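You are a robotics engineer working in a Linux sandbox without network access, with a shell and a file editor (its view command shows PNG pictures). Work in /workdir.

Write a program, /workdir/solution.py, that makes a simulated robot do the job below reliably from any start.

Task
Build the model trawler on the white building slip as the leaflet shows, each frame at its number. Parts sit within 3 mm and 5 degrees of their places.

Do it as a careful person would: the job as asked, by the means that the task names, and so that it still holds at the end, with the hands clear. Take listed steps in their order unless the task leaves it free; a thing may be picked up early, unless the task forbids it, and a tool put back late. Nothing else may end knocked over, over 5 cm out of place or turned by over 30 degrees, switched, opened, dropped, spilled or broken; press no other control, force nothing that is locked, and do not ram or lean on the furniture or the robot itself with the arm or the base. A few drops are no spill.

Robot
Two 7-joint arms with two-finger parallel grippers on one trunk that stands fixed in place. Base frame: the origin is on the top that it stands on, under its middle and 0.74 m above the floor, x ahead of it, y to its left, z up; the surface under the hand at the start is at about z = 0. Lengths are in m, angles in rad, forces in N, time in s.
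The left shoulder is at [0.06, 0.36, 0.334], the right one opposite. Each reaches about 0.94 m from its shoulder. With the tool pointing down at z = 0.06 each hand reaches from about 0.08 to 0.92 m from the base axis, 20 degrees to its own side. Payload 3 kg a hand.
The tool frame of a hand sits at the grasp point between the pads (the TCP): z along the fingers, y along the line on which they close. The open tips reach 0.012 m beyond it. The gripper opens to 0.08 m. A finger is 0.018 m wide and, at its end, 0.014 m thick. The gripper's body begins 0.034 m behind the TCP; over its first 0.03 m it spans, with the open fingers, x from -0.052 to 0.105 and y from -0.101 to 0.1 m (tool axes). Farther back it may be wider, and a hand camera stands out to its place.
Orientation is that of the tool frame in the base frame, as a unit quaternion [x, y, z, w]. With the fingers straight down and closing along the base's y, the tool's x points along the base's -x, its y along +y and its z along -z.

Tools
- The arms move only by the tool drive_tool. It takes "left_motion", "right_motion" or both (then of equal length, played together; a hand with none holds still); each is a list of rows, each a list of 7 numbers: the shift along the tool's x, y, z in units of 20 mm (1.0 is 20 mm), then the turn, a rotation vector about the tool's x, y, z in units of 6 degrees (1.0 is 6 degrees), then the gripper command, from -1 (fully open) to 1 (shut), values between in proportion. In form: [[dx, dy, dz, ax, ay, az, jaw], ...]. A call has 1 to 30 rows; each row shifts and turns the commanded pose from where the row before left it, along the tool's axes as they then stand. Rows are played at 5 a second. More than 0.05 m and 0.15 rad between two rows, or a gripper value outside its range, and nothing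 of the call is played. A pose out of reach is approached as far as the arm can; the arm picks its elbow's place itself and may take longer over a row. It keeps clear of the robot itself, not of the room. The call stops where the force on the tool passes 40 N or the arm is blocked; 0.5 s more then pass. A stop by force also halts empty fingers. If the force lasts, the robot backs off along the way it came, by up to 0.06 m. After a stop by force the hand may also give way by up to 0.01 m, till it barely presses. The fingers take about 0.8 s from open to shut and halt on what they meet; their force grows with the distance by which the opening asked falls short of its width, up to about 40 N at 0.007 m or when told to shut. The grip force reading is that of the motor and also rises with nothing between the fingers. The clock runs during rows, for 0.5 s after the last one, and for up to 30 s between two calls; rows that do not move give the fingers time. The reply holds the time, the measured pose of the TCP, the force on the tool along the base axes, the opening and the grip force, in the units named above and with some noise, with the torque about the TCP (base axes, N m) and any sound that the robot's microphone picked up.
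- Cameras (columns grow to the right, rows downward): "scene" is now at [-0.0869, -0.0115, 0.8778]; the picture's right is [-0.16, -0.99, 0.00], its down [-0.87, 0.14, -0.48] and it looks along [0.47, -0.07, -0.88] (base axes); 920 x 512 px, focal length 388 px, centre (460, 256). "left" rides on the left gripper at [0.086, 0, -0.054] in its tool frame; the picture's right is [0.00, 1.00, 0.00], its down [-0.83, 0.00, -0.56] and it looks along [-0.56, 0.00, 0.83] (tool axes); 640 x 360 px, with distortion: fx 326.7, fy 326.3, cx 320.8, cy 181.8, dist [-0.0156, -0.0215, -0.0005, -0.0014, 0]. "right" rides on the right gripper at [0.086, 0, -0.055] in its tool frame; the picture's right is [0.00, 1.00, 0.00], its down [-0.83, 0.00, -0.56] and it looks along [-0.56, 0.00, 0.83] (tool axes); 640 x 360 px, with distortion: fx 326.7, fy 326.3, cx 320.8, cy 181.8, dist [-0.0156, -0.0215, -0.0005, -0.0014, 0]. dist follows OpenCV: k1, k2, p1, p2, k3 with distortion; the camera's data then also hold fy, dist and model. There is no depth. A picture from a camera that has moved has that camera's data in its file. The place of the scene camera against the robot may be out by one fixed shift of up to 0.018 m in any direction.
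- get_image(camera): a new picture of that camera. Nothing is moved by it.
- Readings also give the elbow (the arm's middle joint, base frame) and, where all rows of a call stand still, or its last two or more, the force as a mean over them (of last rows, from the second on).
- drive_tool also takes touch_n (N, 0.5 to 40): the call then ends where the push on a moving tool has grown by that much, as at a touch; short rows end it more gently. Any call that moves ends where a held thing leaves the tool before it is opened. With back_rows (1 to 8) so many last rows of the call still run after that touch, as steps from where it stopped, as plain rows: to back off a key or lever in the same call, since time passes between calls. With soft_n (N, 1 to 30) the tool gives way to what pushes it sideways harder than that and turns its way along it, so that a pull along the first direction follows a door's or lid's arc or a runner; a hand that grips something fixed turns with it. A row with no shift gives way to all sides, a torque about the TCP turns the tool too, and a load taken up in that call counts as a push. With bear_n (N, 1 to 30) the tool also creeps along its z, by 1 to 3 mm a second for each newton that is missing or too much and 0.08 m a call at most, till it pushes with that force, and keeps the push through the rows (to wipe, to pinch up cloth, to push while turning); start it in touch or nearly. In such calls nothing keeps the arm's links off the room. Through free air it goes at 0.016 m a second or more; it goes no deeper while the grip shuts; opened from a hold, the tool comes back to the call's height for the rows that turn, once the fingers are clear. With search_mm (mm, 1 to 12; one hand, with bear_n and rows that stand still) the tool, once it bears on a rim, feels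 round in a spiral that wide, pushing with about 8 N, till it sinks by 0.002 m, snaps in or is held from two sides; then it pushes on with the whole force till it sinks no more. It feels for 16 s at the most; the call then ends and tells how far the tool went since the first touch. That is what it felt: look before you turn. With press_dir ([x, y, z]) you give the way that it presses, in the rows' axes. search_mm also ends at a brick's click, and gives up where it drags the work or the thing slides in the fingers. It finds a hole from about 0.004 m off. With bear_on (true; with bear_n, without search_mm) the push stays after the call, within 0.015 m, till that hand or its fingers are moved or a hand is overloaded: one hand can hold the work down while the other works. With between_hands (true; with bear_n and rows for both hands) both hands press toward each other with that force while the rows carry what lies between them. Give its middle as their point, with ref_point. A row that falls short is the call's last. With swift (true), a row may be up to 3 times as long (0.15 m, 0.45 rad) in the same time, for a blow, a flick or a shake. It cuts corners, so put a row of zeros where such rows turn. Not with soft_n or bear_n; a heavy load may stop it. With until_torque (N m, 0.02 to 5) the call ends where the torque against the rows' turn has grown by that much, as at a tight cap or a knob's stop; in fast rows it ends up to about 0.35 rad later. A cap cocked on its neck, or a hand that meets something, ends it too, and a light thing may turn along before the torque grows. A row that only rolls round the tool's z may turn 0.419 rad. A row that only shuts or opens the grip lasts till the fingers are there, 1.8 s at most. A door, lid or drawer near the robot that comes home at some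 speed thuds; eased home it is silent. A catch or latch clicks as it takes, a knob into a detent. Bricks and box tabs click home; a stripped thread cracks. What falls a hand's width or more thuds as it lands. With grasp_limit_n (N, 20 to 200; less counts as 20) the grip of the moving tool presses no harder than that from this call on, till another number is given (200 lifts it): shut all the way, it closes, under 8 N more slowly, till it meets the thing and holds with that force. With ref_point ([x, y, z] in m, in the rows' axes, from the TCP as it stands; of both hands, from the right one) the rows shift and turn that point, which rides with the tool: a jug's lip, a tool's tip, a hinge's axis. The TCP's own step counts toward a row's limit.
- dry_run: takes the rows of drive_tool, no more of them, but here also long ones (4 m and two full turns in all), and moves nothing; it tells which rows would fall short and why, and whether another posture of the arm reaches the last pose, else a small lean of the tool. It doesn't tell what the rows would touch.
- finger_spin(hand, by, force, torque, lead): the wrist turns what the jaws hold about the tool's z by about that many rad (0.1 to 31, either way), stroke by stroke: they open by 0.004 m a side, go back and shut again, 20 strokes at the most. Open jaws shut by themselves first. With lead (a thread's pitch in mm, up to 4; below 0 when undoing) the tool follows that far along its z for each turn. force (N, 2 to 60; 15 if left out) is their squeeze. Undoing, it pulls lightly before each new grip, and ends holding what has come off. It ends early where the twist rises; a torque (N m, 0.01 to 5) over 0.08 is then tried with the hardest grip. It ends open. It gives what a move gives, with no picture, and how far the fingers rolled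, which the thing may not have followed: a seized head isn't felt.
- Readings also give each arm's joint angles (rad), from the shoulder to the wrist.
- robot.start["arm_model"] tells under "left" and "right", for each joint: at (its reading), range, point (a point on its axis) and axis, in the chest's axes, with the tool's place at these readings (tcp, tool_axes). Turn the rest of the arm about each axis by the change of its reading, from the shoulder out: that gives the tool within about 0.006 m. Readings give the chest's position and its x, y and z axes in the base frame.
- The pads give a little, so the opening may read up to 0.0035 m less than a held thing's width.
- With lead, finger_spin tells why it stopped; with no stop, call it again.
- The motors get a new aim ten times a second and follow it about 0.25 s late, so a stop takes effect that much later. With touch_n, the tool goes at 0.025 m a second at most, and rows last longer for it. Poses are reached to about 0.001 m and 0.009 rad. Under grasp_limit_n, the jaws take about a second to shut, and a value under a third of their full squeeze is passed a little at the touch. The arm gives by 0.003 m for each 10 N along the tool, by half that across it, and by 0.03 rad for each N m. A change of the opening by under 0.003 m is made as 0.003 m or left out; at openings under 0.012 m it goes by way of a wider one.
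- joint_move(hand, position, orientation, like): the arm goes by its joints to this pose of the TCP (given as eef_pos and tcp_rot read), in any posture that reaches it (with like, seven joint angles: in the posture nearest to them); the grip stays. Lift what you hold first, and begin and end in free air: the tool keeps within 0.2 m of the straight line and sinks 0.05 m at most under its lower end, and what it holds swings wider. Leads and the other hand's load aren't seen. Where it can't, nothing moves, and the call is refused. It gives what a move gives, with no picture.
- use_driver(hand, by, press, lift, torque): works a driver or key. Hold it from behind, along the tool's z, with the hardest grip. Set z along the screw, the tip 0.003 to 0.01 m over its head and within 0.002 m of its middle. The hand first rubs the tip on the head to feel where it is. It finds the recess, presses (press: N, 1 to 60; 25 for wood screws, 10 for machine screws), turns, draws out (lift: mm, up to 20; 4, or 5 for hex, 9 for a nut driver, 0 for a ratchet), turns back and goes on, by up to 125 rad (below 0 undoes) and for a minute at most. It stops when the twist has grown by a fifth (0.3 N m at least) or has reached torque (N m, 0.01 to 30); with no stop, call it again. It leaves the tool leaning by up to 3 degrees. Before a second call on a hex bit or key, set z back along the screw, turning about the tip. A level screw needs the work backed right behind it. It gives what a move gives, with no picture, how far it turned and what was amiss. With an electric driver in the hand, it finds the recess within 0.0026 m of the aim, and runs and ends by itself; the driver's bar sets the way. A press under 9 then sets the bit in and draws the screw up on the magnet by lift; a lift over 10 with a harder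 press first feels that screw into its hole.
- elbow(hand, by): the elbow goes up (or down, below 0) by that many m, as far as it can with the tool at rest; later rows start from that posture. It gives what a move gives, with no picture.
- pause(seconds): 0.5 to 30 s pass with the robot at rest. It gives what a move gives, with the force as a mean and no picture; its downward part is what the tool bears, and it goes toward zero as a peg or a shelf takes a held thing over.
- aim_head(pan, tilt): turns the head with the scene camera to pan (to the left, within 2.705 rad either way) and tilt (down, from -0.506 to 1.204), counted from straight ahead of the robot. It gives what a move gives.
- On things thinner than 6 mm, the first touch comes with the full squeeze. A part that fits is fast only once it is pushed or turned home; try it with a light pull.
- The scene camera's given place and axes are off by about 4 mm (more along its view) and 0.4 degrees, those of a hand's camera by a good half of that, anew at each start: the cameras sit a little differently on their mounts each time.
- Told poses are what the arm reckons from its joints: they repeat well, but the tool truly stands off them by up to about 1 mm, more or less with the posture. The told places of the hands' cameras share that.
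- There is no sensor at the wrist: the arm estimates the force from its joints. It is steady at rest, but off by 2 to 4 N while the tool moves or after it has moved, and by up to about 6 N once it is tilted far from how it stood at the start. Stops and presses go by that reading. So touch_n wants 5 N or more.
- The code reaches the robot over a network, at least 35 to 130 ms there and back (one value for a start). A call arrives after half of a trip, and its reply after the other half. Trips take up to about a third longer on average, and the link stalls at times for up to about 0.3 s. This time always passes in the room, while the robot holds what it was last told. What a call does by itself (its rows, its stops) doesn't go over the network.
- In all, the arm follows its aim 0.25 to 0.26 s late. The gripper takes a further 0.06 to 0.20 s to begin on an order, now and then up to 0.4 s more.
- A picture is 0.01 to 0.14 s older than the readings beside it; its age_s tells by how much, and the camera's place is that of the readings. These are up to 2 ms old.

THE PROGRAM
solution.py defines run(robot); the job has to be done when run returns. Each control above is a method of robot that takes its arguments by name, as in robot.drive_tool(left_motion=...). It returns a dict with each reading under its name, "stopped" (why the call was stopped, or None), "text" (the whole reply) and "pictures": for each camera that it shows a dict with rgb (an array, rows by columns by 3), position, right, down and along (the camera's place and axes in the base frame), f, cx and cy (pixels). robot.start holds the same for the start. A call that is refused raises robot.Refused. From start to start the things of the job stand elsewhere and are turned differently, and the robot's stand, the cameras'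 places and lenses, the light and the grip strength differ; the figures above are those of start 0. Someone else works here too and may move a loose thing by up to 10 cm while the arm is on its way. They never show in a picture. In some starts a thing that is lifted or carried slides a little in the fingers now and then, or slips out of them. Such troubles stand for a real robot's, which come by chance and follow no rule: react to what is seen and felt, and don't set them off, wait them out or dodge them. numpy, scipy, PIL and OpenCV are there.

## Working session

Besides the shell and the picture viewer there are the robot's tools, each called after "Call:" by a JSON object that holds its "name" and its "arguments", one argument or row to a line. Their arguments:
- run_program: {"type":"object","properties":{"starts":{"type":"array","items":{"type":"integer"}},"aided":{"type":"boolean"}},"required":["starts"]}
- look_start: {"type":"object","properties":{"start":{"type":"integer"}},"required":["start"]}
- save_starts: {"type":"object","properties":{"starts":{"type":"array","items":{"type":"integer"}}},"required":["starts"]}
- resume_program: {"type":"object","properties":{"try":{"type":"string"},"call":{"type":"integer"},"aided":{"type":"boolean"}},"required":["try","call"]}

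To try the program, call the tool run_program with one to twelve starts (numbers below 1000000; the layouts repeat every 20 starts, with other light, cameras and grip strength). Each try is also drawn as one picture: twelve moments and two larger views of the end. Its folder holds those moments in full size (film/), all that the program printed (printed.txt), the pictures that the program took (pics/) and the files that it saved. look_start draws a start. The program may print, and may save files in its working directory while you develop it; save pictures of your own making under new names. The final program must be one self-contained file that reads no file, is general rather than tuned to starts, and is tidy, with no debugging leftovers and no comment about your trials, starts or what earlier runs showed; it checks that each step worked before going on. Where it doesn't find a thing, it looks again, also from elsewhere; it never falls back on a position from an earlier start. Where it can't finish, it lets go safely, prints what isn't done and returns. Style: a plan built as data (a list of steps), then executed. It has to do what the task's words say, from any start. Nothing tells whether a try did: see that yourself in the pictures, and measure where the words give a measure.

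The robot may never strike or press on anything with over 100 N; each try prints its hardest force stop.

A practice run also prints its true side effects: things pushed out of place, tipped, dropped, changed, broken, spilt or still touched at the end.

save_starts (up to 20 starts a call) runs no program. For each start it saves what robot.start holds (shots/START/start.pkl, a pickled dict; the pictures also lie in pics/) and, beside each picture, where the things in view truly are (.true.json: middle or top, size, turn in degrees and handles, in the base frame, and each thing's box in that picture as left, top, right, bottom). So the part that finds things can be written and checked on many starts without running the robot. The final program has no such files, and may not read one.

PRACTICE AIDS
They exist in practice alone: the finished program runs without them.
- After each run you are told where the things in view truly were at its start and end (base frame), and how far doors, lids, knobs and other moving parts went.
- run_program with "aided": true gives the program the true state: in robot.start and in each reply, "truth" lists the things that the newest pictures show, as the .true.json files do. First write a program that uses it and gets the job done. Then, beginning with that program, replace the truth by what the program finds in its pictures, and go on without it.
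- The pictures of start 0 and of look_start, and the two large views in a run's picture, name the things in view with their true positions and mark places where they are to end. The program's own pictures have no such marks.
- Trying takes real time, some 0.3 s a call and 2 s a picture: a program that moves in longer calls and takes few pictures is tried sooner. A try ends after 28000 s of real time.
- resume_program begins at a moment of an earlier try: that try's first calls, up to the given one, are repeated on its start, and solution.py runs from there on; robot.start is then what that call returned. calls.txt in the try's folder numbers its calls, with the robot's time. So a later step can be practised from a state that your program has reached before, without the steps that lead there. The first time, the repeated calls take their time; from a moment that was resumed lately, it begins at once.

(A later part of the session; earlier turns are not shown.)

```bash
cd /workdir/dev; cat src/30_search.py src/40_arm.py
```

```text
# ------------------------------------------------------------------ search

class Evidence:
    """How much better than the known scene each of a shape's paints explains the pixels of one view."""

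    def __init__(self, view, shape, scene):
        self.view, self.shape = view, shape
        self.nearness, paints, faces = view.render(scene)
        misfit = view.misfit
        known = np.where(paints == UNKNOWN, 0, np.take_along_axis(misfit, paints[None].astype(np.intp), 0)[0])
        bare = np.minimum(misfit[PAINT_NO["white" if scene else "mat"]], misfit[PAINT_NO["black"]] + 1)
        self.paints, self.layer = np.unique(shape.dabs[2], return_inverse=True)
        gains = np.clip((np.where(faces > 0, known, bare).astype(np.float32) - misfit[self.paints]) / 3, -1, 1)
        self.sharp = np.minimum(gains, np.maximum(1.3 - misfit[self.paints].astype(np.float32) / 3, -1))
        self.gains = self.sharp

    def blur(self, px):
        self.gains = np.array([cv2.GaussianBlur(g, (0, 0), px) for g in self.sharp])

    def score(self, guesses):
        points, normals, _, weights = self.shape.dabs
        T = np.float32(inv(self.view.pose) @ guesses)
        x, y, z = (T[:, k, :3] @ np.float32(points.T) + T[:, k, 3:] for k in range(3))
        facing = -(np.einsum("ni,nij->nj", T[:, :3, 3], T[:, :3, :3]) @ np.float32(normals.T)
                   + np.float32((points * normals).sum(1))) / np.sqrt(x * x + y * y + z * z)
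        z = np.maximum(z, NEAR)
        (fx, fy), (cx, cy), (width, height) = self.view.focal.tolist(), self.view.centre.tolist(), self.view.size
        column, row = (x / z * fx + cx + 0.5).astype(np.int32), (y / z * fy + cy + 0.5).astype(np.int32)
        shown = (facing > 0) & (column > 0) & (column < width) & (row > 0) & (row < height)
        cell = (row * width + column) * shown
        shown &= self.nearness.ravel()[cell] * (z - 4) < 1
        return (self.gains.ravel()[cell + self.layer * width * height] * facing * shown) @ weights

    def guesses(self, count, rests, floors):
        """Poses that put a point of the shape on a pixel of its paint."""
        points, normals, _, _ = self.shape.dabs
        eye = self.view.pose[:3, 3]
        found = []
        for layer, gain in enumerate(self.sharp):
            blobs = cv2.connectedComponents(np.uint8(gain > 0.4))[1]
            rows, columns = np.nonzero(blobs)
            if len(rows) < 4:
                continue
            sizes = np.bincount(blobs[rows, columns])[blobs[rows, columns]]
            chances = np.minimum(sizes / 30, np.sqrt(30 / sizes))
            n = 2 * count // len(self.sharp)
            pick = RNG.choice(len(rows), n, p=chances / chances.sum())
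            rays = np.c_[(np.c_[columns[pick], rows[pick]] - self.view.centre) / self.view.focal, np.ones(n)]
            rays = rays @ self.view.pose[:3, :3].T
            tilts = RNG.normal(size=(n, 3)) * 14 * (RNG.random((n, 1)) < (0.3 if len(rests) > 1 else 0))
            R = from_rotvec(tilts) @ from_rotvec(RNG.uniform(0, 360, (n, 1)) * EZ) @ RNG.choice(rests, n)
            dab = RNG.choice(np.flatnonzero(self.layer == layer), n)
            anchors = np.einsum("nij,nj->ni", R, points[dab])
            heights = RNG.choice(floors, n) + anchors[:, 2] - (R[:, 2] @ self.shape.table[0].T).min(1)
            places = eye + rays * ((heights - eye[2]) / np.minimum(rays[:, 2], -0.05))[:, None] - anchors
            found.append(poses(places, R)[np.einsum("nij,nj,ni->n", R, normals[dab], rays) < 0])
        return found


def apart(shape, A, B):
    """How far the shape's points lie from one pose (or many) to another, at most."""
    points = np.c_[shape.dabs[0][::9], np.ones(20)]
    return np.linalg.norm((A - B) @ points.T, axis=-2).max(-1)


def distinct(shape, guesses, scores, count, spacing):
    """The best guesses that lie apart from one another."""
    order, kept = np.argsort(-scores)[:1500], []
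    while len(order) and len(kept) < count:
        kept.append(order[0])
        order = order[apart(shape, guesses[order], guesses[order[0]]) > spacing]
    return guesses[kept], scores[kept]


def varied(shape, guesses, count, stride, level):
    """For each guess, itself and random neighbours about `stride` away; most of them stay level."""
    base = np.repeat(guesses, count, 0)
    n = len(base)
    step = RNG.normal(size=(n, 6)) * RNG.uniform(0.2, 1.2, (n, 1)) * stride * (RNG.random((n, 6)) < 0.6)
    step[::count] = 0
    extents = np.ptp(shape.outline, axis=0) / 2
    R = base[:, :3, :3]
    shift = np.einsum("nij,nj->ni", R, step[:, :3] * np.sqrt(np.maximum(extents / 25, 1)))
    turn = np.einsum("nij,nj->ni", R, np.degrees(step[:, 3:]) / np.maximum(np.sqrt(extents @ extents - extents ** 2), 12))
    flat = RNG.random(n) < (1 if level else 0.5)
    shift[flat, 2], turn[flat, :2] = 0, 0
    turned = from_rotvec(turn) @ R
    return poses(base[:, :3, 3] + shift + (R - turned) @ shape.middle, turned)


def search(shape, views, scene, rests, floors, allowed=None):
    """Likely poses of the shape with their scores, the best first.

    It lies in one of the `rests`, turned any way, with its lowest point at one of the heights `floors`.
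    """
    evidence = [Evidence(view, shape, scene) for view in views]
    seeds = [g for e in evidence for g in e.guesses(9000 // len(views), rests, floors)]
    guesses = np.concatenate(seeds + [np.zeros((0, 4, 4))])
    if allowed:
        guesses = guesses[allowed(guesses[:, :3, 3])]
    if not len(guesses):
        return []

    def score(guesses):
        sunk = np.maximum(min(floors) - 3 - (guesses[:, 2, :3] @ shape.dabs[0][::4].T).min(1) - guesses[:, 2, 3], 0)
        return sum(e.score(guesses) for e in evidence) - 0.02 * sunk

    quarter_turns = [pose(shape.middle, rot(EZ, a)) @ pose(-shape.middle) for a in (90, 180, 270)]
    for blur, count, stride in ((2.5, 48, 5), (1.5, 16, 3), (0.7, 8, 1.5)):
        for e in evidence:
            e.blur(blur)
        guesses, scores = distinct(shape, guesses, score(guesses), count, 2 * stride + 3)
        guesses = np.concatenate([guesses, guesses[0] @ quarter_turns])
        for _ in range(6):
            brood = varied(shape, guesses, 900 // len(guesses), stride, len(rests) == 1).reshape(len(guesses), -1, 4, 4)
            scores = score(brood.reshape(-1, 4, 4)).reshape(brood.shape[:2])
            guesses, scores = brood[np.arange(len(brood)), scores.argmax(1)], scores.max(1)
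    return list(zip(*distinct(shape, guesses, scores, 5, 6)))


def fit_one(shape, start, views, scene, spread, reaches=(12, 5, 3), axes=np.eye(3)):
    """Fits one shape by a nudge about its middle, along the given axes."""
    frame = pose(apply(start, shape.middle), axes)
    result = fit([Thing(shape, start)], views, scene, frame, spread, reaches)
    result.pose = result.pose @ inv(frame) @ start
    return result


def settled(shape, T, rests, floors):
    """The pose laid square in the nearest rest, and on the nearest floor if that is close."""
    up = max((T[:3, :3] @ rest[2] for rest in rests), key=lambda v: v[2])
    T = turned(T, turn_onto(up, EZ), apply(T, shape.middle))
    drop = min(apply(T, shape.outline)[:, 2].min() - np.array(floors), key=abs)
    return shifted(T, -drop * EZ) if abs(drop) < 7 else T


def identify(shape, views, scene, rests, floors, allowed=None):
    """Fits of the shape to its likely places in the views, the best first."""
    guesses = search(shape, views, scene, rests, floors, allowed)
    slack = max(3.0, shape.radius / 30)
    ranked = []
    for guess, score in guesses:
        if score < 0.4 * guesses[0][1] or score <= 0:
            break
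        near = [v for v in views if v.shows(shape, guess)]
        best = fit_one(shape, settled(shape, guess, rests, floors), near, scene, (slack, slack, 0.4, 0.3, 0.3, 4))
        best.square = True
        if len(rests) > 1:
            free = fit_one(shape, guess, near, scene, (slack, slack, 3, 5, 5, 5))
            best = max(best, free, key=lambda f: f.merit)
        ranked.append((best.merit * math.sqrt(score), best))
    return [best for _, best in sorted(ranked, key=lambda entry: -entry[0])]


# -------------------------------------------------------------- kinematics

def turns(axes, angles):
    return Rotation.from_rotvec(axes * angles[:, None]).as_matrix()


class Arm:
    """The joint model of one arm. Joint angles are in rad; its methods work on many postures at once."""

    EASY = np.array([0, 0.3, 0, 2.1, 0, 0.75, 0])

    def __init__(self, model, chest):
        self.zero = np.array(model["at"])
        self.low, self.high = np.array(model["range"]).T + [[0.05], [-0.05]]
        self.low[3] = 0.75  # keeps the elbow from stretching out
        self.axes = unit(np.array(model["axis"]) @ chest[:3, :3].T)
        self.points = apply(chest, np.array(model["point"]) * 1000)
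        tool_axes = Rotation.from_matrix(np.array(model["tool_axes"]).T).as_matrix()
        self.tool = chest @ pose(np.array(model["tcp"]) * 1000, tool_axes)
        self.shoulder = self.points[1]

    def forward(self, q):
        """Tool poses, joint axes and joint places."""
        R, t = np.tile(np.eye(3), (len(q), 1, 1)), np.zeros((len(q), 3))
        axes, points = [], []
        for i in range(7):
            axes.append(R @ self.axes[i])
            points.append(R @ self.points[i] + t)
            turn = turns(axes[i], q[:, i] - self.zero[i])
            R, t = turn @ R, np.einsum("nij,nj->ni", turn, t - points[i]) + points[i]
        return poses(t, R) @ self.tool, np.stack(axes, 1), np.stack(points, 1)

    def _seed(self, goals):
        q = np.tile(self.EASY, (len(goals), 1))
        wrist = goals[:, :3, 3] - 210 * goals[:, :3, 2] - self.shoulder
        q[:, 0] = np.arctan2(wrist[:, 1], wrist[:, 0]) * self.axes[0, 2]
        tool, axes, _ = self.forward(q)
        turn = Rotation.from_matrix(goals[:, :3, :3] @ tool[:, :3, :3].transpose(0, 2, 1)).as_quat()
        twist = 2 * np.arctan2((turn[:, :3] * axes[:, 6]).sum(1), turn[:, 3])
        middle = (self.low[6] + self.high[6]) / 2
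        q[:, 6] = (twist - middle + math.pi) % (2 * math.pi) - math.pi + middle
        return q

    def solve(self, goals, seeds=None):
        """Postures for tool poses and their strain, which is infinite where a pose is not reached."""
        goals = np.reshape(goals, (-1, 4, 4))
        q = self._seed(goals) if seeds is None else np.reshape(seeds, (-1, 7)).copy()
        ease = np.array([0, 0, 20, 0, 4, 0, 0])
        for _ in range(25):
            tool, axes, points = self.forward(q)
            turn = Rotation.from_matrix(goals[:, :3, :3] @ tool[:, :3, :3].transpose(0, 2, 1)).as_rotvec()
            error = np.c_[goals[:, :3, 3] - tool[:, :3, 3], 300 * turn]
            J = np.concatenate([np.cross(axes, tool[:, None, :3, 3] - points), 300 * axes], 2)
            excess = q - np.clip(q, self.low, self.high)
            stiffness = 30 + ease + 1e6 * (excess != 0)
            step = np.linalg.solve(J @ J.transpose(0, 2, 1) + stiffness[:, None] * np.eye(7),
                                   J @ error[..., None] - (ease * q + 1e6 * excess)[..., None])[..., 0]
            q += step / np.maximum(1, np.abs(step).max(1, keepdims=True) / 0.35)
        tight = np.maximum(0, 1 - np.minimum(q - self.low, self.high - q) / 0.2)
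        strain = q[:, 2] ** 2 + 0.2 * q[:, 4] ** 2 + (tight ** 2).sum(1) + np.maximum(1.9 - q[:, 3], 0)
        reached = (np.linalg.norm(error, axis=1) < 1.5) & (np.abs(excess).max(1) < 0.01)
        return q, np.where(reached, strain, np.inf)
```

```bash
cd /workdir/dev; cat src/50_hand.py src/60_parts.py
```

```text
# ------------------------------------------------------------------ motion

def shell(xs, ys, zs, pitch):
    """Points on a box (tool axes): all over its end at zs[0], and rings at the other levels."""
    x, y = np.meshgrid(*(np.linspace(a, b, 1 + math.ceil((b - a) / pitch)) for a, b in (xs, ys)))
    rim = np.isin(x, xs) | np.isin(y, ys)
    return np.vstack([np.c_[x[m], y[m], np.full(m.sum(), z)] for z, m in zip(zs, [rim | True] + [rim] * len(zs))])


FINGER_POINTS = np.vstack([shell((-9, 9), (0, 14), (12.5, 6, 0), 4), shell((-10, 10), (1, 19), (-8,), 5),
                           shell((-11, 11), (1, 27), (-20,), 5)])
BODY_POINTS = np.vstack([shell((-22, 22), (-102, 102), (-34,), 11), shell((-31, 31), (-102, 102), (-50, -75, -100), 13),
                         shell((-52, -30), (-17, 17), (-44, -83), 11), shell((72, 108), (-14, 14), (-48, -82), 10),
                         shell((30, 72), (-14, 14), (-55,), 10), shell((-45, 45), (-45, 45), (-120, -160, -200), 23)])
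LENS_PLACE, LENS_AXIS = np.array([86, 0, -54]), unit(np.array([-0.56, 0, 0.83]))
WIDE_OPEN = 80.0
HEADROOM = 18.0     # kept under the hand and its load before they travel


def finger_points(opening):
    one = FINGER_POINTS + opening / 2 * EY
    return np.vstack([one, one * (1, -1, 1)])


class Relief(Lens):
    """The heights of the known things, one pixel a mm, and the bounds of the free room."""

    FAR = 1e6

    def __init__(self, things, bounds, floor=0.0):
        super().__init__(pose((400, 0, self.FAR), np.diag([1.0, -1, -1])), (self.FAR,) * 2, (500, 850), (1000, 1700))
        nearness = self.render(things)[0]
        self.grown = {0: np.maximum(self.FAR - 1 / np.maximum(nearness, 1e-9), floor)}
        self.bounds = bounds

    def heights(self, points, margin=0):
        if margin not in self.grown:
            self.grown[margin] = cv2.dilate(self.grown[0], np.ones((2 * margin + 1,) * 2, np.uint8))
        return self.grown[margin][self.index((points[..., :2] - self.told[:2, 3]) * (1, -1) + self.centre)]

    def room(self, points, margin=0):
        """How far each set of points could sink before it meets something that is within the margin sideways."""
        return (points[..., 2] - self.heights(points, margin)).min(-1)

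    def room_aside(self, points):
        low, high = self.bounds
        return np.minimum(points[..., :2] - low, high - points[..., :2]).min((-1, -2))

    def room_for_arm(self, tools, joints):
        """The least distance of gripper, wrist and elbow from the bounds, the things and the robot's own feet.

        What hangs above the work is never seen, so the arm may only rise high close to the robot.
        """
        body, elbow, wrist = apply_each(tools, BODY_POINTS[::3]), joints[:, 3:4], joints[:, 5:]
        overhead = np.maximum(665 - wrist[..., 2], 430 - wrist[..., 0]).min(1)
        feet = np.linalg.norm(np.abs(body[..., :2]) - np.abs(joints[:, :1, :2]), axis=2)
        feet = (feet - np.interp(body[..., 2], (140, 260), (66, 120))).min(1)
        return np.min([self.room_aside(body), self.room_aside(elbow) - 100, self.room_aside(wrist) - 60,
                       self.room(wrist, 50) - 70, overhead, feet], axis=0)


class Lost(Trouble):
    """The held part left the fingers."""


class Rig:
    """The robot with its latest readings."""

    def __init__(self, robot):
        self.robot, self.readings = robot, robot.start
        self.hands = [Hand(self, "left", 1), Hand(self, "right", -1)]

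    def call(self, control, **arguments):
        try:
            self.readings = getattr(self.robot, control)(**arguments)
        except self.robot.Refused as refusal:
            raise Trouble(f"{control} was refused: {refusal}") from refusal
        return self.readings["stopped"]


class Hand:
    def __init__(self, rig, name, side):
        self.rig, self.name, self.side = rig, name, side
        start = rig.readings
        chest = pose(np.array(start["chest position"]) * 1000, np.array(start["chest axes"]).T)
        self.arm, self.camera = Arm(start["arm_model"][name], chest), Camera()
        self.home = pose(self.arm.shoulder + (270, -10 * side, 305), tool_down(-90 * side))
        self.aim, self.asked = self.pose, WIDE_OPEN
        self.load = self.held = self.width = None   # the held part, its pose in tool axes, its thickness

    @property
    def other(self):
        return next(hand for hand in self.rig.hands if hand is not self)

    def reading(self, key):
        return np.array(self.rig.readings[f"{self.name}_{key}"], float)

    @property
    def pose(self):
        return pose(self.reading("eef_pos") * 1000, Rotation.from_quat(self.reading("tcp_rot")).as_matrix())

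    @property
    def opening(self):
        return float(self.reading("width")) * 1000

    @property
    def at_home(self):
        return gap(self.pose, self.home)[0] < 20

    @property
    def points(self):
        """Gripper and load in tool axes."""
        load = [apply(self.held, self.load.shape.outline)] if self.load else []
        return np.vstack([BODY_POINTS, finger_points(self.opening)[::2]] + load)

    def _arrived(self, goal, stopped, may_stop):
        distance, angle = gap(self.pose, goal)
        short = bool(stopped) or distance > 4 or angle > 3
        self.aim = self.pose if short else goal
        if self.load:
            self.load.pose = self.pose @ self.held
            if self.opening < 0.5 * self.width or "left the tool" in str(stopped):
                self.load.sure = False
                part, self.load = self.load, None
                raise Lost(f"the {part.name} slipped out of the fingers")
        if short and not may_stop:
            raise Trouble(f"the {self.name} hand did not arrive: {stopped or 'it fell short'}")
        return not short

    def _drive(self, rows, **feel):
        rows = [[*map(float, row), 1 - self.asked / 40] for row in rows]
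        return self.rig.call("drive_tool", **{f"{self.name}_motion": rows}, **feel)

    def glide(self, *legs, touch=None):
        """Moves in straight legs, each a goal and a pace in mm a row; tells whether it arrived."""
        rows, here = [], self.aim
        for goal, pace in legs:
            shift, turn = goal[:3, 3] - here[:3, 3], rotvec(here[:3, :3].T @ goal[:3, :3])
            count = math.ceil(max(np.linalg.norm(shift) / pace, np.linalg.norm(turn) / min(pace / 2, 6), 1))
            count = min(count, 30 // len(legs))
            rows += [np.r_[shift @ here[:3, :3] @ from_rotvec(turn * i / count) / 20, turn / 6] / count
                     for i in range(count)]
            here = goal
        return self._arrived(here, self._drive(rows, **({"touch_n": touch} if touch else {})), touch)

    def feel_around(self, width, direction):
        """Presses lightly along the direction and spirals till the load sinks."""
        stopped = self._drive(np.zeros((2, 6)), bear_n=6, search_mm=width,
                              press_dir=(direction @ self.aim[:3, :3]).tolist())
        self._arrived(self.pose, stopped, True)

    def grip(self, *openings):
        for self.asked in openings:
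            if self._drive(np.zeros((1, 6))):
                self.aim = self.pose

    def clearance(self, postures, relief):
        tools, _, joints = self.arm.forward(postures)
        return np.minimum(relief.room(apply_each(tools, self.points), 8), relief.room_for_arm(tools, joints))

    def _routes(self, start, end):
        """Lists of postures that lead from start to end, the most direct first."""
        yield [end]
        ends = self.arm.forward(np.array([start, end]))[0][:, :3, 3]
        detours = sorted(itertools.product((0, 40, 90, 150, 220), (0, -50, 50, -110, 110)), key=np.linalg.norm)
        for (rise, ahead), shares in itertools.product(detours, ([0.5], [0.25, 0.75], [0, 0.5, 1])):
            shares = np.array(shares)[:, None]
            seeds = start + shares * (end - start)
            stops = self.arm.forward(seeds)[0]
            places = ends[0] + shares * (ends[1] - ends[0]) + (ahead, 0, rise)
            outward = (places - self.arm.shoulder) * (1, 1, 0)
            stops[:, :3, 3] = places + unit(outward) * np.maximum(315 - np.linalg.norm(outward, axis=1), 0)[:, None]
            postures, strain = self.arm.solve(stops, seeds)
            if np.isfinite(strain).all():
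                yield [*postures, end]

    def rise_clear(self, relief):
        lack = HEADROOM - relief.room(apply(self.pose, self.points), 12)
        if lack > 5:
            self.glide((shifted(self.aim, lack * EZ), 10))

    def travel(self, goal, relief):
        """Goes to the goal by the joints, on a way that is clear of the relief."""
        self.rise_clear(relief)
        start, ((end,), (strain,)) = self.reading("joint angles"), self.arm.solve(goal)
        if not np.isfinite(strain):
            raise Trouble(f"the {self.name} hand cannot reach {goal[:3, 3].round()}")
        needed = min(8, self.clearance(np.array([start, end]), relief).min() - 2)
        for route in self._routes(start, end):
            legs = [np.linspace(a, b, 3 + int(np.abs(b - a).max() / 0.03)) for a, b in zip([start] + route, route)]
            if self.clearance(np.vstack(legs), relief).min() >= needed:
                break
        else:
            raise Trouble(f"the {self.name} hand has no clear way")
        for posture, stop in zip(route, [*self.arm.forward(np.array(route))[0][:-1], goal]):
            stopped = self.rig.call("joint_move", hand=self.name, position=(stop[:3, 3] / 1000).tolist(),
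                                    orientation=Rotation.from_matrix(stop[:3, :3]).as_quat().tolist(),
                                    like=posture.tolist())
            self._arrived(stop, stopped, False)

    def snap(self):
        picture = self.rig.robot.get_image(camera=self.name)["pictures"][self.name]
        return View(picture, self.camera, self.pose, self.opening)


# ------------------------------------------------------------------- parts

@dataclass
class Grasp:
    tool: np.ndarray    # pose of the tool in the part's axes
    width: float
    cost: float


def pinches(sites, closing, width, tilts, approach=-EZ):
    """Grasps at the sites (place, cost), both ways round and leaning about the closing axis.

    Those cost less that lean little and have the camera over the part.
    """
    grasps = []
    for (place, cost), way, tilt in itertools.product(sites, (1, -1), tilts):
        y, z = way * closing, rot(closing, tilt) @ approach
        x = np.cross(y, z)
        blind = x[:2] @ place[:2] > 9
        grasps.append(Grasp(pose(place, np.c_[x, y, z]), width, cost + abs(tilt) / 25 + 0.5 * blind))
    return grasps


def all_round(sites, width, tilts):
    """Grasps on something round that stands upright."""
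    return [grasp for yaw in range(0, 180, 30) for grasp in pinches(sites, rot(EZ, yaw) @ EY, width, tilts)]


def either_way(*angles):
    return sorted({sign * angle for angle in angles for sign in (1, -1)})


@dataclass(eq=False)
class Part(Thing):
    name: str = ""
    seat: np.ndarray = None     # its pose in the boat's axes
    entry: float = 0.0          # how far it slides down into its seat
    grasps: list = None         # those with which it can be seated
    rests: list = None          # the ways it can lie; the first is upright
    twins: tuple = (0,)         # turns about its own z that leave it the same
    stand: Shape = None         # what holds it upright in the kit
    perch: float = 0.0          # how high that stand holds it over the board
    fall: float = 0.0           # it is let go this far above its seat, where the fingers have room to open
    sturdy: bool = False        # it stays put in the fingers while they feel for the seat
    sure: bool = False          # its pose is known and nothing has happened to it since
    placed: bool = False


def make_parts():
    """The parts in the order of the leaflet."""
    upright = [np.eye(3)] * 2
    on_side, on_face = ([rot(axis, 90), rot(axis, -90)] for axis in (EX, EY))
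    parts = [Part(keel_shape(), name="keel", seat=pose((0, 0, SHEER)), entry=10, rests=upright + on_side,
                  grasps=pinches([((8, 0, -12), 0), ((-25, 0, -12), 1), ((45, 0, -12), 1)], EY, 4, either_way(0, 10)),
                  stand=KEEL_STAND, sturdy=True)]
    for k, (half, height, _) in enumerate(FRAMES):
        sites = [((0, y, z), abs(y) / 20 + abs(z + 5) / 10)
                 for y in either_way(14, 17, 20, 30) for z in (-2, -5) if abs(y) < half - 1]
        parts.append(Part(frame_shape(k), name=f"frame {k + 1}", seat=pose((STATIONS[k], 0, SHEER)), entry=height,
                          grasps=pinches(sites, EX, 4, either_way(0, 12, 24, 36)), rests=upright + on_face,
                          twins=(0, 180), stand=FRAME_STAND, perch=50 - height, sturdy=True))
    for name, y in (("port stringer", 21), ("starboard stringer", -21)):
        sites = [((x, 0, 12), 0) for x in (-40, 40)]
        parts.append(Part(stringer_shape(), name=name, seat=pose((-10, y, SHEER - 5)), entry=10,
                          grasps=pinches(sites, EY, 5, either_way(0, 12)), rests=upright + on_side,
                          twins=(0, 180), stand=STRINGER_STAND, perch=5, fall=6.5))
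    leans = either_way(0, 8, 16, 26)
    steep = either_way(0, 10, 20, 32, 45, 58)
    parts.append(Part(aft_deck_shape(), name="aft deck", seat=pose((PLUG, 0, SHEER)), entry=7, rests=upright,
                      grasps=pinches([((-4, 0, 19), 0)], EY, 40, leans)
                      + all_round([((FUNNEL, 0, 39), 0.5), ((FUNNEL, 0, 45), 1.2)], 16, leans)))
    parts.append(Part(fore_deck_shape(), name="fore deck", seat=pose((HATCH, 0, SHEER)), entry=7, rests=upright,
                      grasps=pinches([((6, 0, 19), 0), ((6, 0, 22), 0.3)], EY, 36, leans)
                      + pinches([((0, 0, 21), 0.3)], EX, 38, leans)))
    sites = [((0, 0, 14), 0), ((0, 0, 19), 0.6)] + [((x, y, 14), 0.8) for x, y in ((8, 0), (-8, 0), (0, 8), (0, -8))]
    parts.append(Part(wheelhouse_shape(), name="wheelhouse", seat=pose((PLUG, 0, SHEER + 35)), entry=7,
                      grasps=pinches([s for s in sites if not s[0][1]], EY, 40, steep)
                      + pinches([s for s in sites if not s[0][0]], EX, 42, steep),
                      rests=2 * upright + [rot(a, t) for a in (EX, EY) for t in (86, -86)] + [rot(EY, 171)]))
    parts.append(Part(mast_shape(), name="mast", seat=pose((SOCKET, 0, SHEER + 66)), entry=13, rests=upright + on_side,
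                      grasps=all_round([((0, 0, 0), 0), ((0, 0, 8), 0.5)], 9, steep),
                      twins=tuple(range(0, 360, 30)), stand=MAST_STAND))
    return parts
```

```bash
cd /workdir/dev; cat src/70_site.py src/80_work.py src/90_plan.py
```

```text
# ---------------------------------------------------- knowing where things are

TABLE, BOARD_TOP, SLIP_TOP = 0.0, 10.0, 26.0
TALLEST = 105.0     # no loose part stands higher


class Site:
    """The hands, and all that has been seen of the work."""

    def __init__(self, robot):
        self.hands = Rig(robot).hands
        self.board, self.leaflet, self.slip = Thing(board_shape()), Thing(leaflet_shape()), Thing(slip_shape())
        self.parts, self.stands = make_parts(), []
        self.hull = None    # the boat's axes; they lean with the keel in its slot
        self.surveyed = False

    def things(self, *without):
        known = [self.board, self.leaflet, self.slip] + self.stands + self.parts
        return [thing for thing in known if thing.pose is not None and thing not in without]

    @property
    def built(self):
        return [part for part in self.parts if part.placed]

    def move_hull(self, hull):
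        self.hull = hull
        for part in self.built:
            part.pose = hull @ part.seat

    def relief(self, *without, extra=(), floor=None):
        """What the hands have to keep clear of. The free room is taken to end a hand's length beyond the board."""
        bounds = np.array([[-400.0, -500], [720, 500]])
        if self.board.pose is not None:
            corners = apply(self.board.pose, self.board.shape.outline)
            bounds[1] = corners[:, 0].max() + 190, max(corners[:, 1].max() + 220, 500)
            bounds[0, 1] = min(corners[:, 1].min() - 220, -500)
        loads = [hand.load for hand in self.hands]
        if floor is None:
            astray = not self.surveyed or any(p.pose is not None and not p.sure for p in self.parts)
            floor = TALLEST if astray else TABLE
        return Relief(self.things(*without, *loads) + list(extra), bounds, floor)

    def park(self, hand):
        if not hand.at_home:
            hand.travel(hand.home, self.relief())

    def travel(self, hand, goal):
        """Moves one hand, with the other out of its way."""
        self.park(hand.other)
        hand.travel(goal, self.relief())

    def look(self, target, distance, yaws=None, pitch=5, hands=None, ignoring=()):
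        """A view of the target from a free place, as near to one of the yaws and to the pitch as can be."""
        relief = self.relief()
        sight = self.relief(*ignoring, floor=TABLE)
        angles = np.array(list(itertools.product(range(-180, 180, 15), {pitch, 0, 12, 24, 36}, (1, 1.25, 1.6))))
        R = np.array([tool_down(yaw, tilt) for yaw, tilt, _ in angles])
        eyes = target - distance * angles[:, 2:] * (R @ LENS_AXIS)
        goals = poses(eyes - R @ LENS_PLACE, R)
        rays = target + np.linspace(0.12, 1, 40)[:, None] * (eyes - target)[:, None]
        wish = np.abs(angles[:, 1] - pitch) / 20 + 4 * (angles[:, 2] - 1) + 2.5 * (sight.room(rays, 8) < 0)
        if yaws is not None:
            wish += np.abs(wrap(angles[:, :1] - yaws)).min(1) / 15
        options = []
        for hand in hands or self.hands:
            postures, strain = hand.arm.solve(goals)
            cost = wish + strain + np.abs(postures - hand.reading("joint angles")).max(1) / 4 + 1.5 * hand.at_home
            cost[hand.clearance(postures, relief) < HEADROOM] = np.inf
            options.append((cost.min(), hand, goals[cost.argmin()]))
        cost, hand, goal = min(options, key=lambda option: option[0])
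        if not np.isfinite(cost):
            raise Trouble(f"no camera gets a view of {np.round(target)}")
        self.travel(hand, goal)
        if not hand.load and hand.asked < WIDE_OPEN:
            hand.grip(WIDE_OPEN)
        return hand.snap()

    def look_around(self, target, distance, count=2, ignoring=()):
        """Views of the target from several sides."""
        views, yaws = [], None
        for _ in range(count):
            views.append(self.look(target, distance, yaws, ignoring=ignoring))
            used = [math.degrees(math.atan2(-v.hand_pose[0, 1], v.hand_pose[1, 1])) for v in views]
            yaws = [yaw for yaw in range(0, 360, 15) if np.abs(wrap(yaw - np.array(used))).min() > 70] or None
        return views

    def find_slip(self):
        """Finds the slip, the board under it and the leaflet beside it; returns the views."""
        level, views = [np.eye(3)], []
        for y in (0, 200, -200, 400, -400):
            views.append(self.look(np.array([400, y, TABLE]), 380, [0], 14))
            found = identify(self.slip.shape, views, self.things(self.slip), level, [BOARD_TOP])
            if found and found[0].sound:
                self.slip.pose = found[0].pose
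                return views
        raise Trouble("the building slip is nowhere to be seen")

    def find_board_and_leaflet(self, views):
        def off_board(places):
            return (np.abs(apply(inv(self.board.pose), places)[:, :2]) > (360, 160)).any(1)

        for thing, rest, allowed in ((self.board, np.eye(3), None), (self.leaflet, rot(EY, 28), off_board)):
            found = identify(thing.shape, views, self.things(thing), [rest], [TABLE], allowed)
            if not found:
                return
            thing.pose = found[0].pose

    def calibrate(self, hand):
        """Shows the slip to the hand's camera from four sides; returns the views and the slip's pose."""
        target = self.slip.pose[:3, 3] - 15 * EX
        views = [self.look(target, distance, [-hand.side * yaw], pitch, [hand])
                 for yaw, pitch, distance in ((0, 10, 210), (90, 34, 250), (90, 0, 215), (180, 20, 220))]
        slip, support = calibrate(hand.camera, views, self.slip, [])
        if support < 0.6:
            raise Trouble(f"the {hand.name} camera's views of the slip do not agree")
        return views, slip

    def candidates(self, part, views, near=None, within=150):
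        floors = [TABLE, BOARD_TOP, BOARD_TOP, BOARD_TOP + part.perch]
        if part.pose is not None:
            floors += [SLIP_TOP, SLIP_TOP + apply(part.seat, part.shape.outline)[:, 2].min()]

        def allowed(places):
            return np.linalg.norm(places[:, :2] - near[:2], axis=1) < within

        found = identify(part.shape, views, self.things(part), part.rests, floors, None if near is None else allowed)
        return found

    def survey(self):
        """Calibrates both cameras and notes where everything stands."""
        views = self.find_slip()
        self.find_board_and_leaflet(views)
        slips = []
        for hand in sorted(self.hands, key=lambda h: h.at_home):
            close_ups, slip = self.calibrate(hand)
            slips.append(slip)
            end = max(apply(self.board.pose, [(300, 0, 10), (-300, 0, 10)]), key=lambda p: p[1] * hand.side)
            views += [close_ups[1]] + [self.look(end, 330, [-hand.side * yaw], 12, [hand]) for yaw in (100, 0)]
        self.slip.pose = shifted(turned(slips[0], from_rotvec(rotvec((slips[1] @ inv(slips[0]))[:3, :3]) / 2),
                                        slips[0][:3, 3]), (slips[1] - slips[0])[:3, 3] / 2)
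        self.move_hull(self.slip.pose)
        self.find_board_and_leaflet(views)
        for part in sorted(self.parts, key=lambda p: -p.shape.radius):
            found = self.candidates(part, views)
            if found and found[0].sound:
                part.pose, part.sure = found[0].pose, True
                if part.stand and part.pose[2, 2] > 0.95:
                    self.stands.append(Thing(part.stand, part.pose))
        self.surveyed = True

    def examine(self, part, place):
        """Looks for the part closely around a place; tells whether it is there."""
        distance = max(180, 1.6 * part.shape.radius)
        for _ in range(2):
            views = self.look_around(place, distance, ignoring=[part])
            found = self.candidates(part, views, place, 130 + part.shape.radius)
            if not found or found[0].merit < 0.2:
                return False
            middle = apply(found[0].pose, part.shape.middle)
            if found[0].sound and np.linalg.norm(middle - place) < 0.35 * distance:
                part.pose, part.sure = found[0].pose, True
                return True
            place = middle
        return False

    def locate(self, part):
        """Finds the part where it was last seen, or else anywhere around the board."""
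        last = self.slip.pose[:3, 3] if part.pose is None else apply(part.pose, part.shape.middle)
        if part.pose is not None:
            last[2] = min(last[2], self.relief(part, floor=TABLE).heights(last, 8) + 20)
            if self.examine(part, last):
                return
        spots = apply(self.board.pose, [(x, y, 0) for x in (-340, 0, 340) for y in (60, -110)])
        for spot in sorted(spots, key=lambda p: np.linalg.norm(p - last)):
            found = self.candidates(part, self.look_around(spot, 330))
            for guess in [f for f in found[:2] if f.merit > 0.25]:
                if self.examine(part, apply(guess.pose, part.shape.middle)):
                    return
        raise Trouble(f"the {part.name} is nowhere to be seen")

    def measure_hull(self, views):
        """Updates where the hull stands and how it leans; tells whether the views showed it."""
        things = self.built or [self.slip]
        spread = (0.7, 0.7, 0.3, 3.0 if self.built else 0.05, 0.1, 0.15)
        lean = rotvec((inv(self.slip.pose) @ self.hull)[:3, :3])[0]
        self.move_hull(self.slip.pose @ pose(R=rot(EX, lean)))
        result = fit(things, views, self.things(*things), self.hull, spread, (20, 6, 3))
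        if result.sound:
            self.move_hull(result.pose)
        return result.sound


# ------------------------------------------------------- picking and placing

@dataclass
class Move:
    """One way of taking a part to a pose."""

    cost: float
    hand: Hand
    grasp: Grasp
    twin: np.ndarray    # which of its look-alike turns it ends in
    opening: float      # of the fingers on the way to the part
    release: float      # and after letting go


def finger_room(relief, tools, widths, spares):
    """For each tool pose the widest of the openings for which the gripper has room, and a cost for tightness."""
    body = apply_each(tools, BODY_POINTS)
    tight = np.where(relief.room(body, 6) > 3, 0.6 * (relief.room(body, 12) < 8), np.inf)
    costs, openings = np.full(len(tools), np.inf), np.zeros(len(tools))
    for i in np.flatnonzero(np.isfinite(tight)):
        for rank, (spare, margin) in enumerate(spares):
            openings[i] = min(widths[i] + spare, WIDE_OPEN)
            if relief.room(apply(tools[i], finger_points(openings[i])), margin) > 0.5:
                costs[i] = tight[i] + 0.3 * rank
                break
    return costs, openings


def rise_over(relief, tools, points):
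    """How far the points (tool axes) have to rise from each tool pose to be free to travel."""
    return np.maximum(HEADROOM + 2 - relief.room(apply_each(tools, points), 12), 20)


def reach_cost(hand, relief, tools, rises, wanted):
    """The arm's strain at each wanted tool pose and on its way up from there."""
    costs = np.full(len(tools), np.inf)
    if wanted.any():
        high, strain = hand.arm.solve(shifted(tools[wanted], rises[wanted, None] * EZ))
        low, more = hand.arm.solve(tools[wanted], high)
        for postures in (high, low):
            reached, _, joints = hand.arm.forward(postures)
            strain[relief.room_for_arm(reached, joints) < 5] = np.inf
        costs[wanted] = strain + more
    return costs


def plan_move(site, part, goal):
    """The cheapest way for one hand to take the part from where it lies to the goal, or None."""
    grasps, outline = part.grasps, part.shape.outline
    tools, widths = np.array([g.tool for g in grasps]), [g.width for g in grasps]
    bare, before = site.relief(part), site.relief()
    after = site.relief(part, extra=[Thing(part.shape, goal)])
    picks = part.pose @ tools
    pick_cost, openings = finger_room(before, picks, widths, [(26, 3), (18, 2), (12, 1), (8, 0)])
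    pick_cost += [g.cost for g in grasps]
    rises = np.maximum(rise_over(before, picks, finger_points(30)), rise_over(bare, part.pose[None], outline))
    pick_costs = {hand: pick_cost + reach_cost(hand, before, picks, rises, np.isfinite(pick_cost)) + 0.4 * hand.at_home
                  for hand in site.hands}
    moves = []
    for twin in (pose(R=rot(EZ, angle)) for angle in part.twins):
        puts = shifted(goal @ twin @ tools, part.fall * EZ)
        put_cost, releases = finger_room(after, puts, widths, [(16, 2), (12, 1), (9, 0)])
        rises = np.maximum(rise_over(after, puts, finger_points(30)), rise_over(bare, goal[None], outline))
        for hand, cost in pick_costs.items():
            cost = cost + put_cost
            cost += reach_cost(hand, after, puts, rises, np.isfinite(cost))
            i = cost.argmin()
            moves.append(Move(cost[i], hand, grasps[i], twin, openings[i], releases[i]))
    best = min(moves, key=lambda move: move.cost)
    return best if np.isfinite(best.cost) else None


def take(site, part, move):
    """Closes the fingers on the part, after making sure that it is still there."""
    hand, grasp = move.hand, move.grasp
    tool = part.pose @ grasp.tool
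    points = np.vstack([BODY_POINTS, finger_points(move.opening), finger_points(hand.opening)])
    site.travel(hand, shifted(tool, max(rise_over(site.relief(), tool[None], points)[0], 40) * EZ))
    hand.grip(move.opening)
    seen = fit_one(part.shape, part.pose, [hand.snap()], site.things(part), (2, 2, 0.3, 0.3, 0.3, 2))
    part.sure = False
    if not seen.sound or apart(part.shape, seen.pose, part.pose) > 5:
        raise Trouble(f"the {part.name} is not where it was")
    part.pose = seen.pose
    tool = part.pose @ grasp.tool
    if not hand.glide((shifted(tool, 25 * EZ), 5), (tool, 4), touch=7):
        raise Trouble(f"the fingers met something on their way to the {part.name}")
    hand.grip(0)
    if not -4.5 < hand.opening - grasp.width < 2 or hand.opening < 2:
        hand.grip(move.opening)
        raise Trouble(f"the fingers did not close on the {part.name} as planned")
    miss = inv(hand.pose) @ tool
    squared = nudge(np.r_[miss[:3, 3], rotvec(miss[:3, :3])] * (1, 0, 1, 0, 1, 0))
    hand.load, hand.held, hand.width = part, squared @ inv(grasp.tool), grasp.width
    part.sure = True


def lift(site, hand):
    rise = rise_over(site.relief(), hand.aim[None], hand.points)[0]
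    hand.glide((shifted(hand.aim, rise * EZ), 8))


def check_hold(site, hand, view):
    """Tells whether the load sits in the fingers as it should."""
    part = hand.load
    seen = fit([part], [view], site.things(part), hand.pose, (2, 0.3, 2, 0.3, 3, 0.3), (16, 5, 3))
    return seen.sound and apart(part.shape, seen.pose @ hand.held, part.pose) < 1.5


def insert(site, part, move):
    """Lowers the held part into its seat; tells whether it went home."""
    hand, axes = move.hand, site.hull[:3, :3]
    home = site.hull @ part.seat @ move.twin @ inv(hand.held)

    def above(height, x=0.0, y=0.0):
        return shifted(home, axes @ (x, y, height))

    def left_to_go():
        return (hand.pose - home)[:3, 3] @ axes[:, 2]

    hand.glide((above(part.entry + 2), 8))
    for k, (x, y) in enumerate([(0, 0), (0, 0.7), (0, -0.7), (0.7, 0), (-0.7, 0), (0, 1.4), (0, -1.4)]):
        if k:
            height = min(left_to_go(), part.entry) + 2.5
            hand.glide((shifted(hand.aim, 2.5 * axes[:, 2]), 3), (above(height, x, y), 3))
        hand.glide((above(-1.5, x, y), 3), touch=6)
        if left_to_go() > 1.5 and part.sturdy and k < 2:
            hand.feel_around(1.5 + k, -axes[:, 2])
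        if left_to_go() <= 1.5:
            return True
    return False


def let_go(site, part, move):
    """Stands the hull upright by the held part, opens the fingers and draws them away."""
    hand = move.hand
    righting = turn_onto(site.hull[:3, 2], site.slip.pose[:3, 2])
    site.move_hull(turned(site.hull, righting, site.hull[:3, 3]))
    tool = site.hull @ part.seat @ move.twin @ inv(hand.held)
    hand.glide((shifted(tool, 0.3 * EZ), 1.5), (shifted(tool, (0.3 + part.fall) * EZ), 3))
    hand.load, part.pose = None, site.hull @ part.seat
    hand.grip(move.release)
    hand.glide((shifted(hand.aim, max(rise_over(site.relief(), tool[None], hand.points)[0], 35) * EZ), 10))


def is_seated(site, part, views):
    site.measure_hull(views)
    seat = site.hull @ part.seat
    seen = fit_one(part.shape, seat, views, site.things(part), (1.5, 1.5, 1.5, 2, 2, 2))
    return seen.sound and apart(part.shape, seen.pose, seat) < 2.5


def seat(site, part, move):
    """Carries the held part to the hull and seats it."""
    hand = move.hand
    for _ in range(3):
        tool = site.hull @ part.seat @ move.twin @ inv(hand.held)
        site.travel(hand, shifted(tool, rise_over(site.relief(), tool[None], hand.points)[0] * EZ))
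        view = hand.snap()
        check_hold(site, hand, view)
        site.measure_hull([view])
        if insert(site, part, move):
            return
        hand.glide((shifted(hand.aim, (part.entry + 3) * site.hull[:3, 2]), 5))
    raise Trouble(f"the {part.name} does not go into its seat")


def install(site, part):
    if not part.sure:
        site.locate(part)
    move = plan_move(site, part, site.hull @ part.seat)
    if not move:
        part.sure = False
        raise Trouble(f"the {part.name} cannot be gripped as it lies")
    take(site, part, move)
    lift(site, move.hand)
    seat(site, part, move)
    let_go(site, part, move)
    part.placed = True
    if not is_seated(site, part, [move.hand.snap()]):
        views = site.look_around(apply(part.pose, part.shape.middle), 180, ignoring=site.built)
        if not is_seated(site, part, views):
            part.placed = part.sure = False
            raise Trouble(f"the {part.name} does not sit in its place")


# ---------------------------------------------------------------- the plan

@dataclass
class Step:
    title: str
    action: object
    arguments: tuple = ()
    tries: int = 3


def clear_hands(site):
    for hand in sorted(site.hands, key=lambda h: h.at_home):
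        site.park(hand)


def make_plan(site):
    return ([Step("survey the table", Site.survey)]
            + [Step(f"seat the {part.name}", install, (part,), 4) for part in site.parts]
            + [Step("take the hands away", clear_hands)])


def carry_out(site, step):
    for _ in range(step.tries):
        try:
            step.action(site, *step.arguments)
            return True
        except Trouble as trouble:
            print(f"{step.title}: {trouble}")
            if any(hand.load for hand in site.hands):
                return False
    return False


def run(robot):
    site = Site(robot)
    plan = make_plan(site)
    for done, step in enumerate(plan):
        if not carry_out(site, step):
            print("Not done:", "; ".join(step.title for step in plan[done:]))
            return
    print("The trawler is built.")
```

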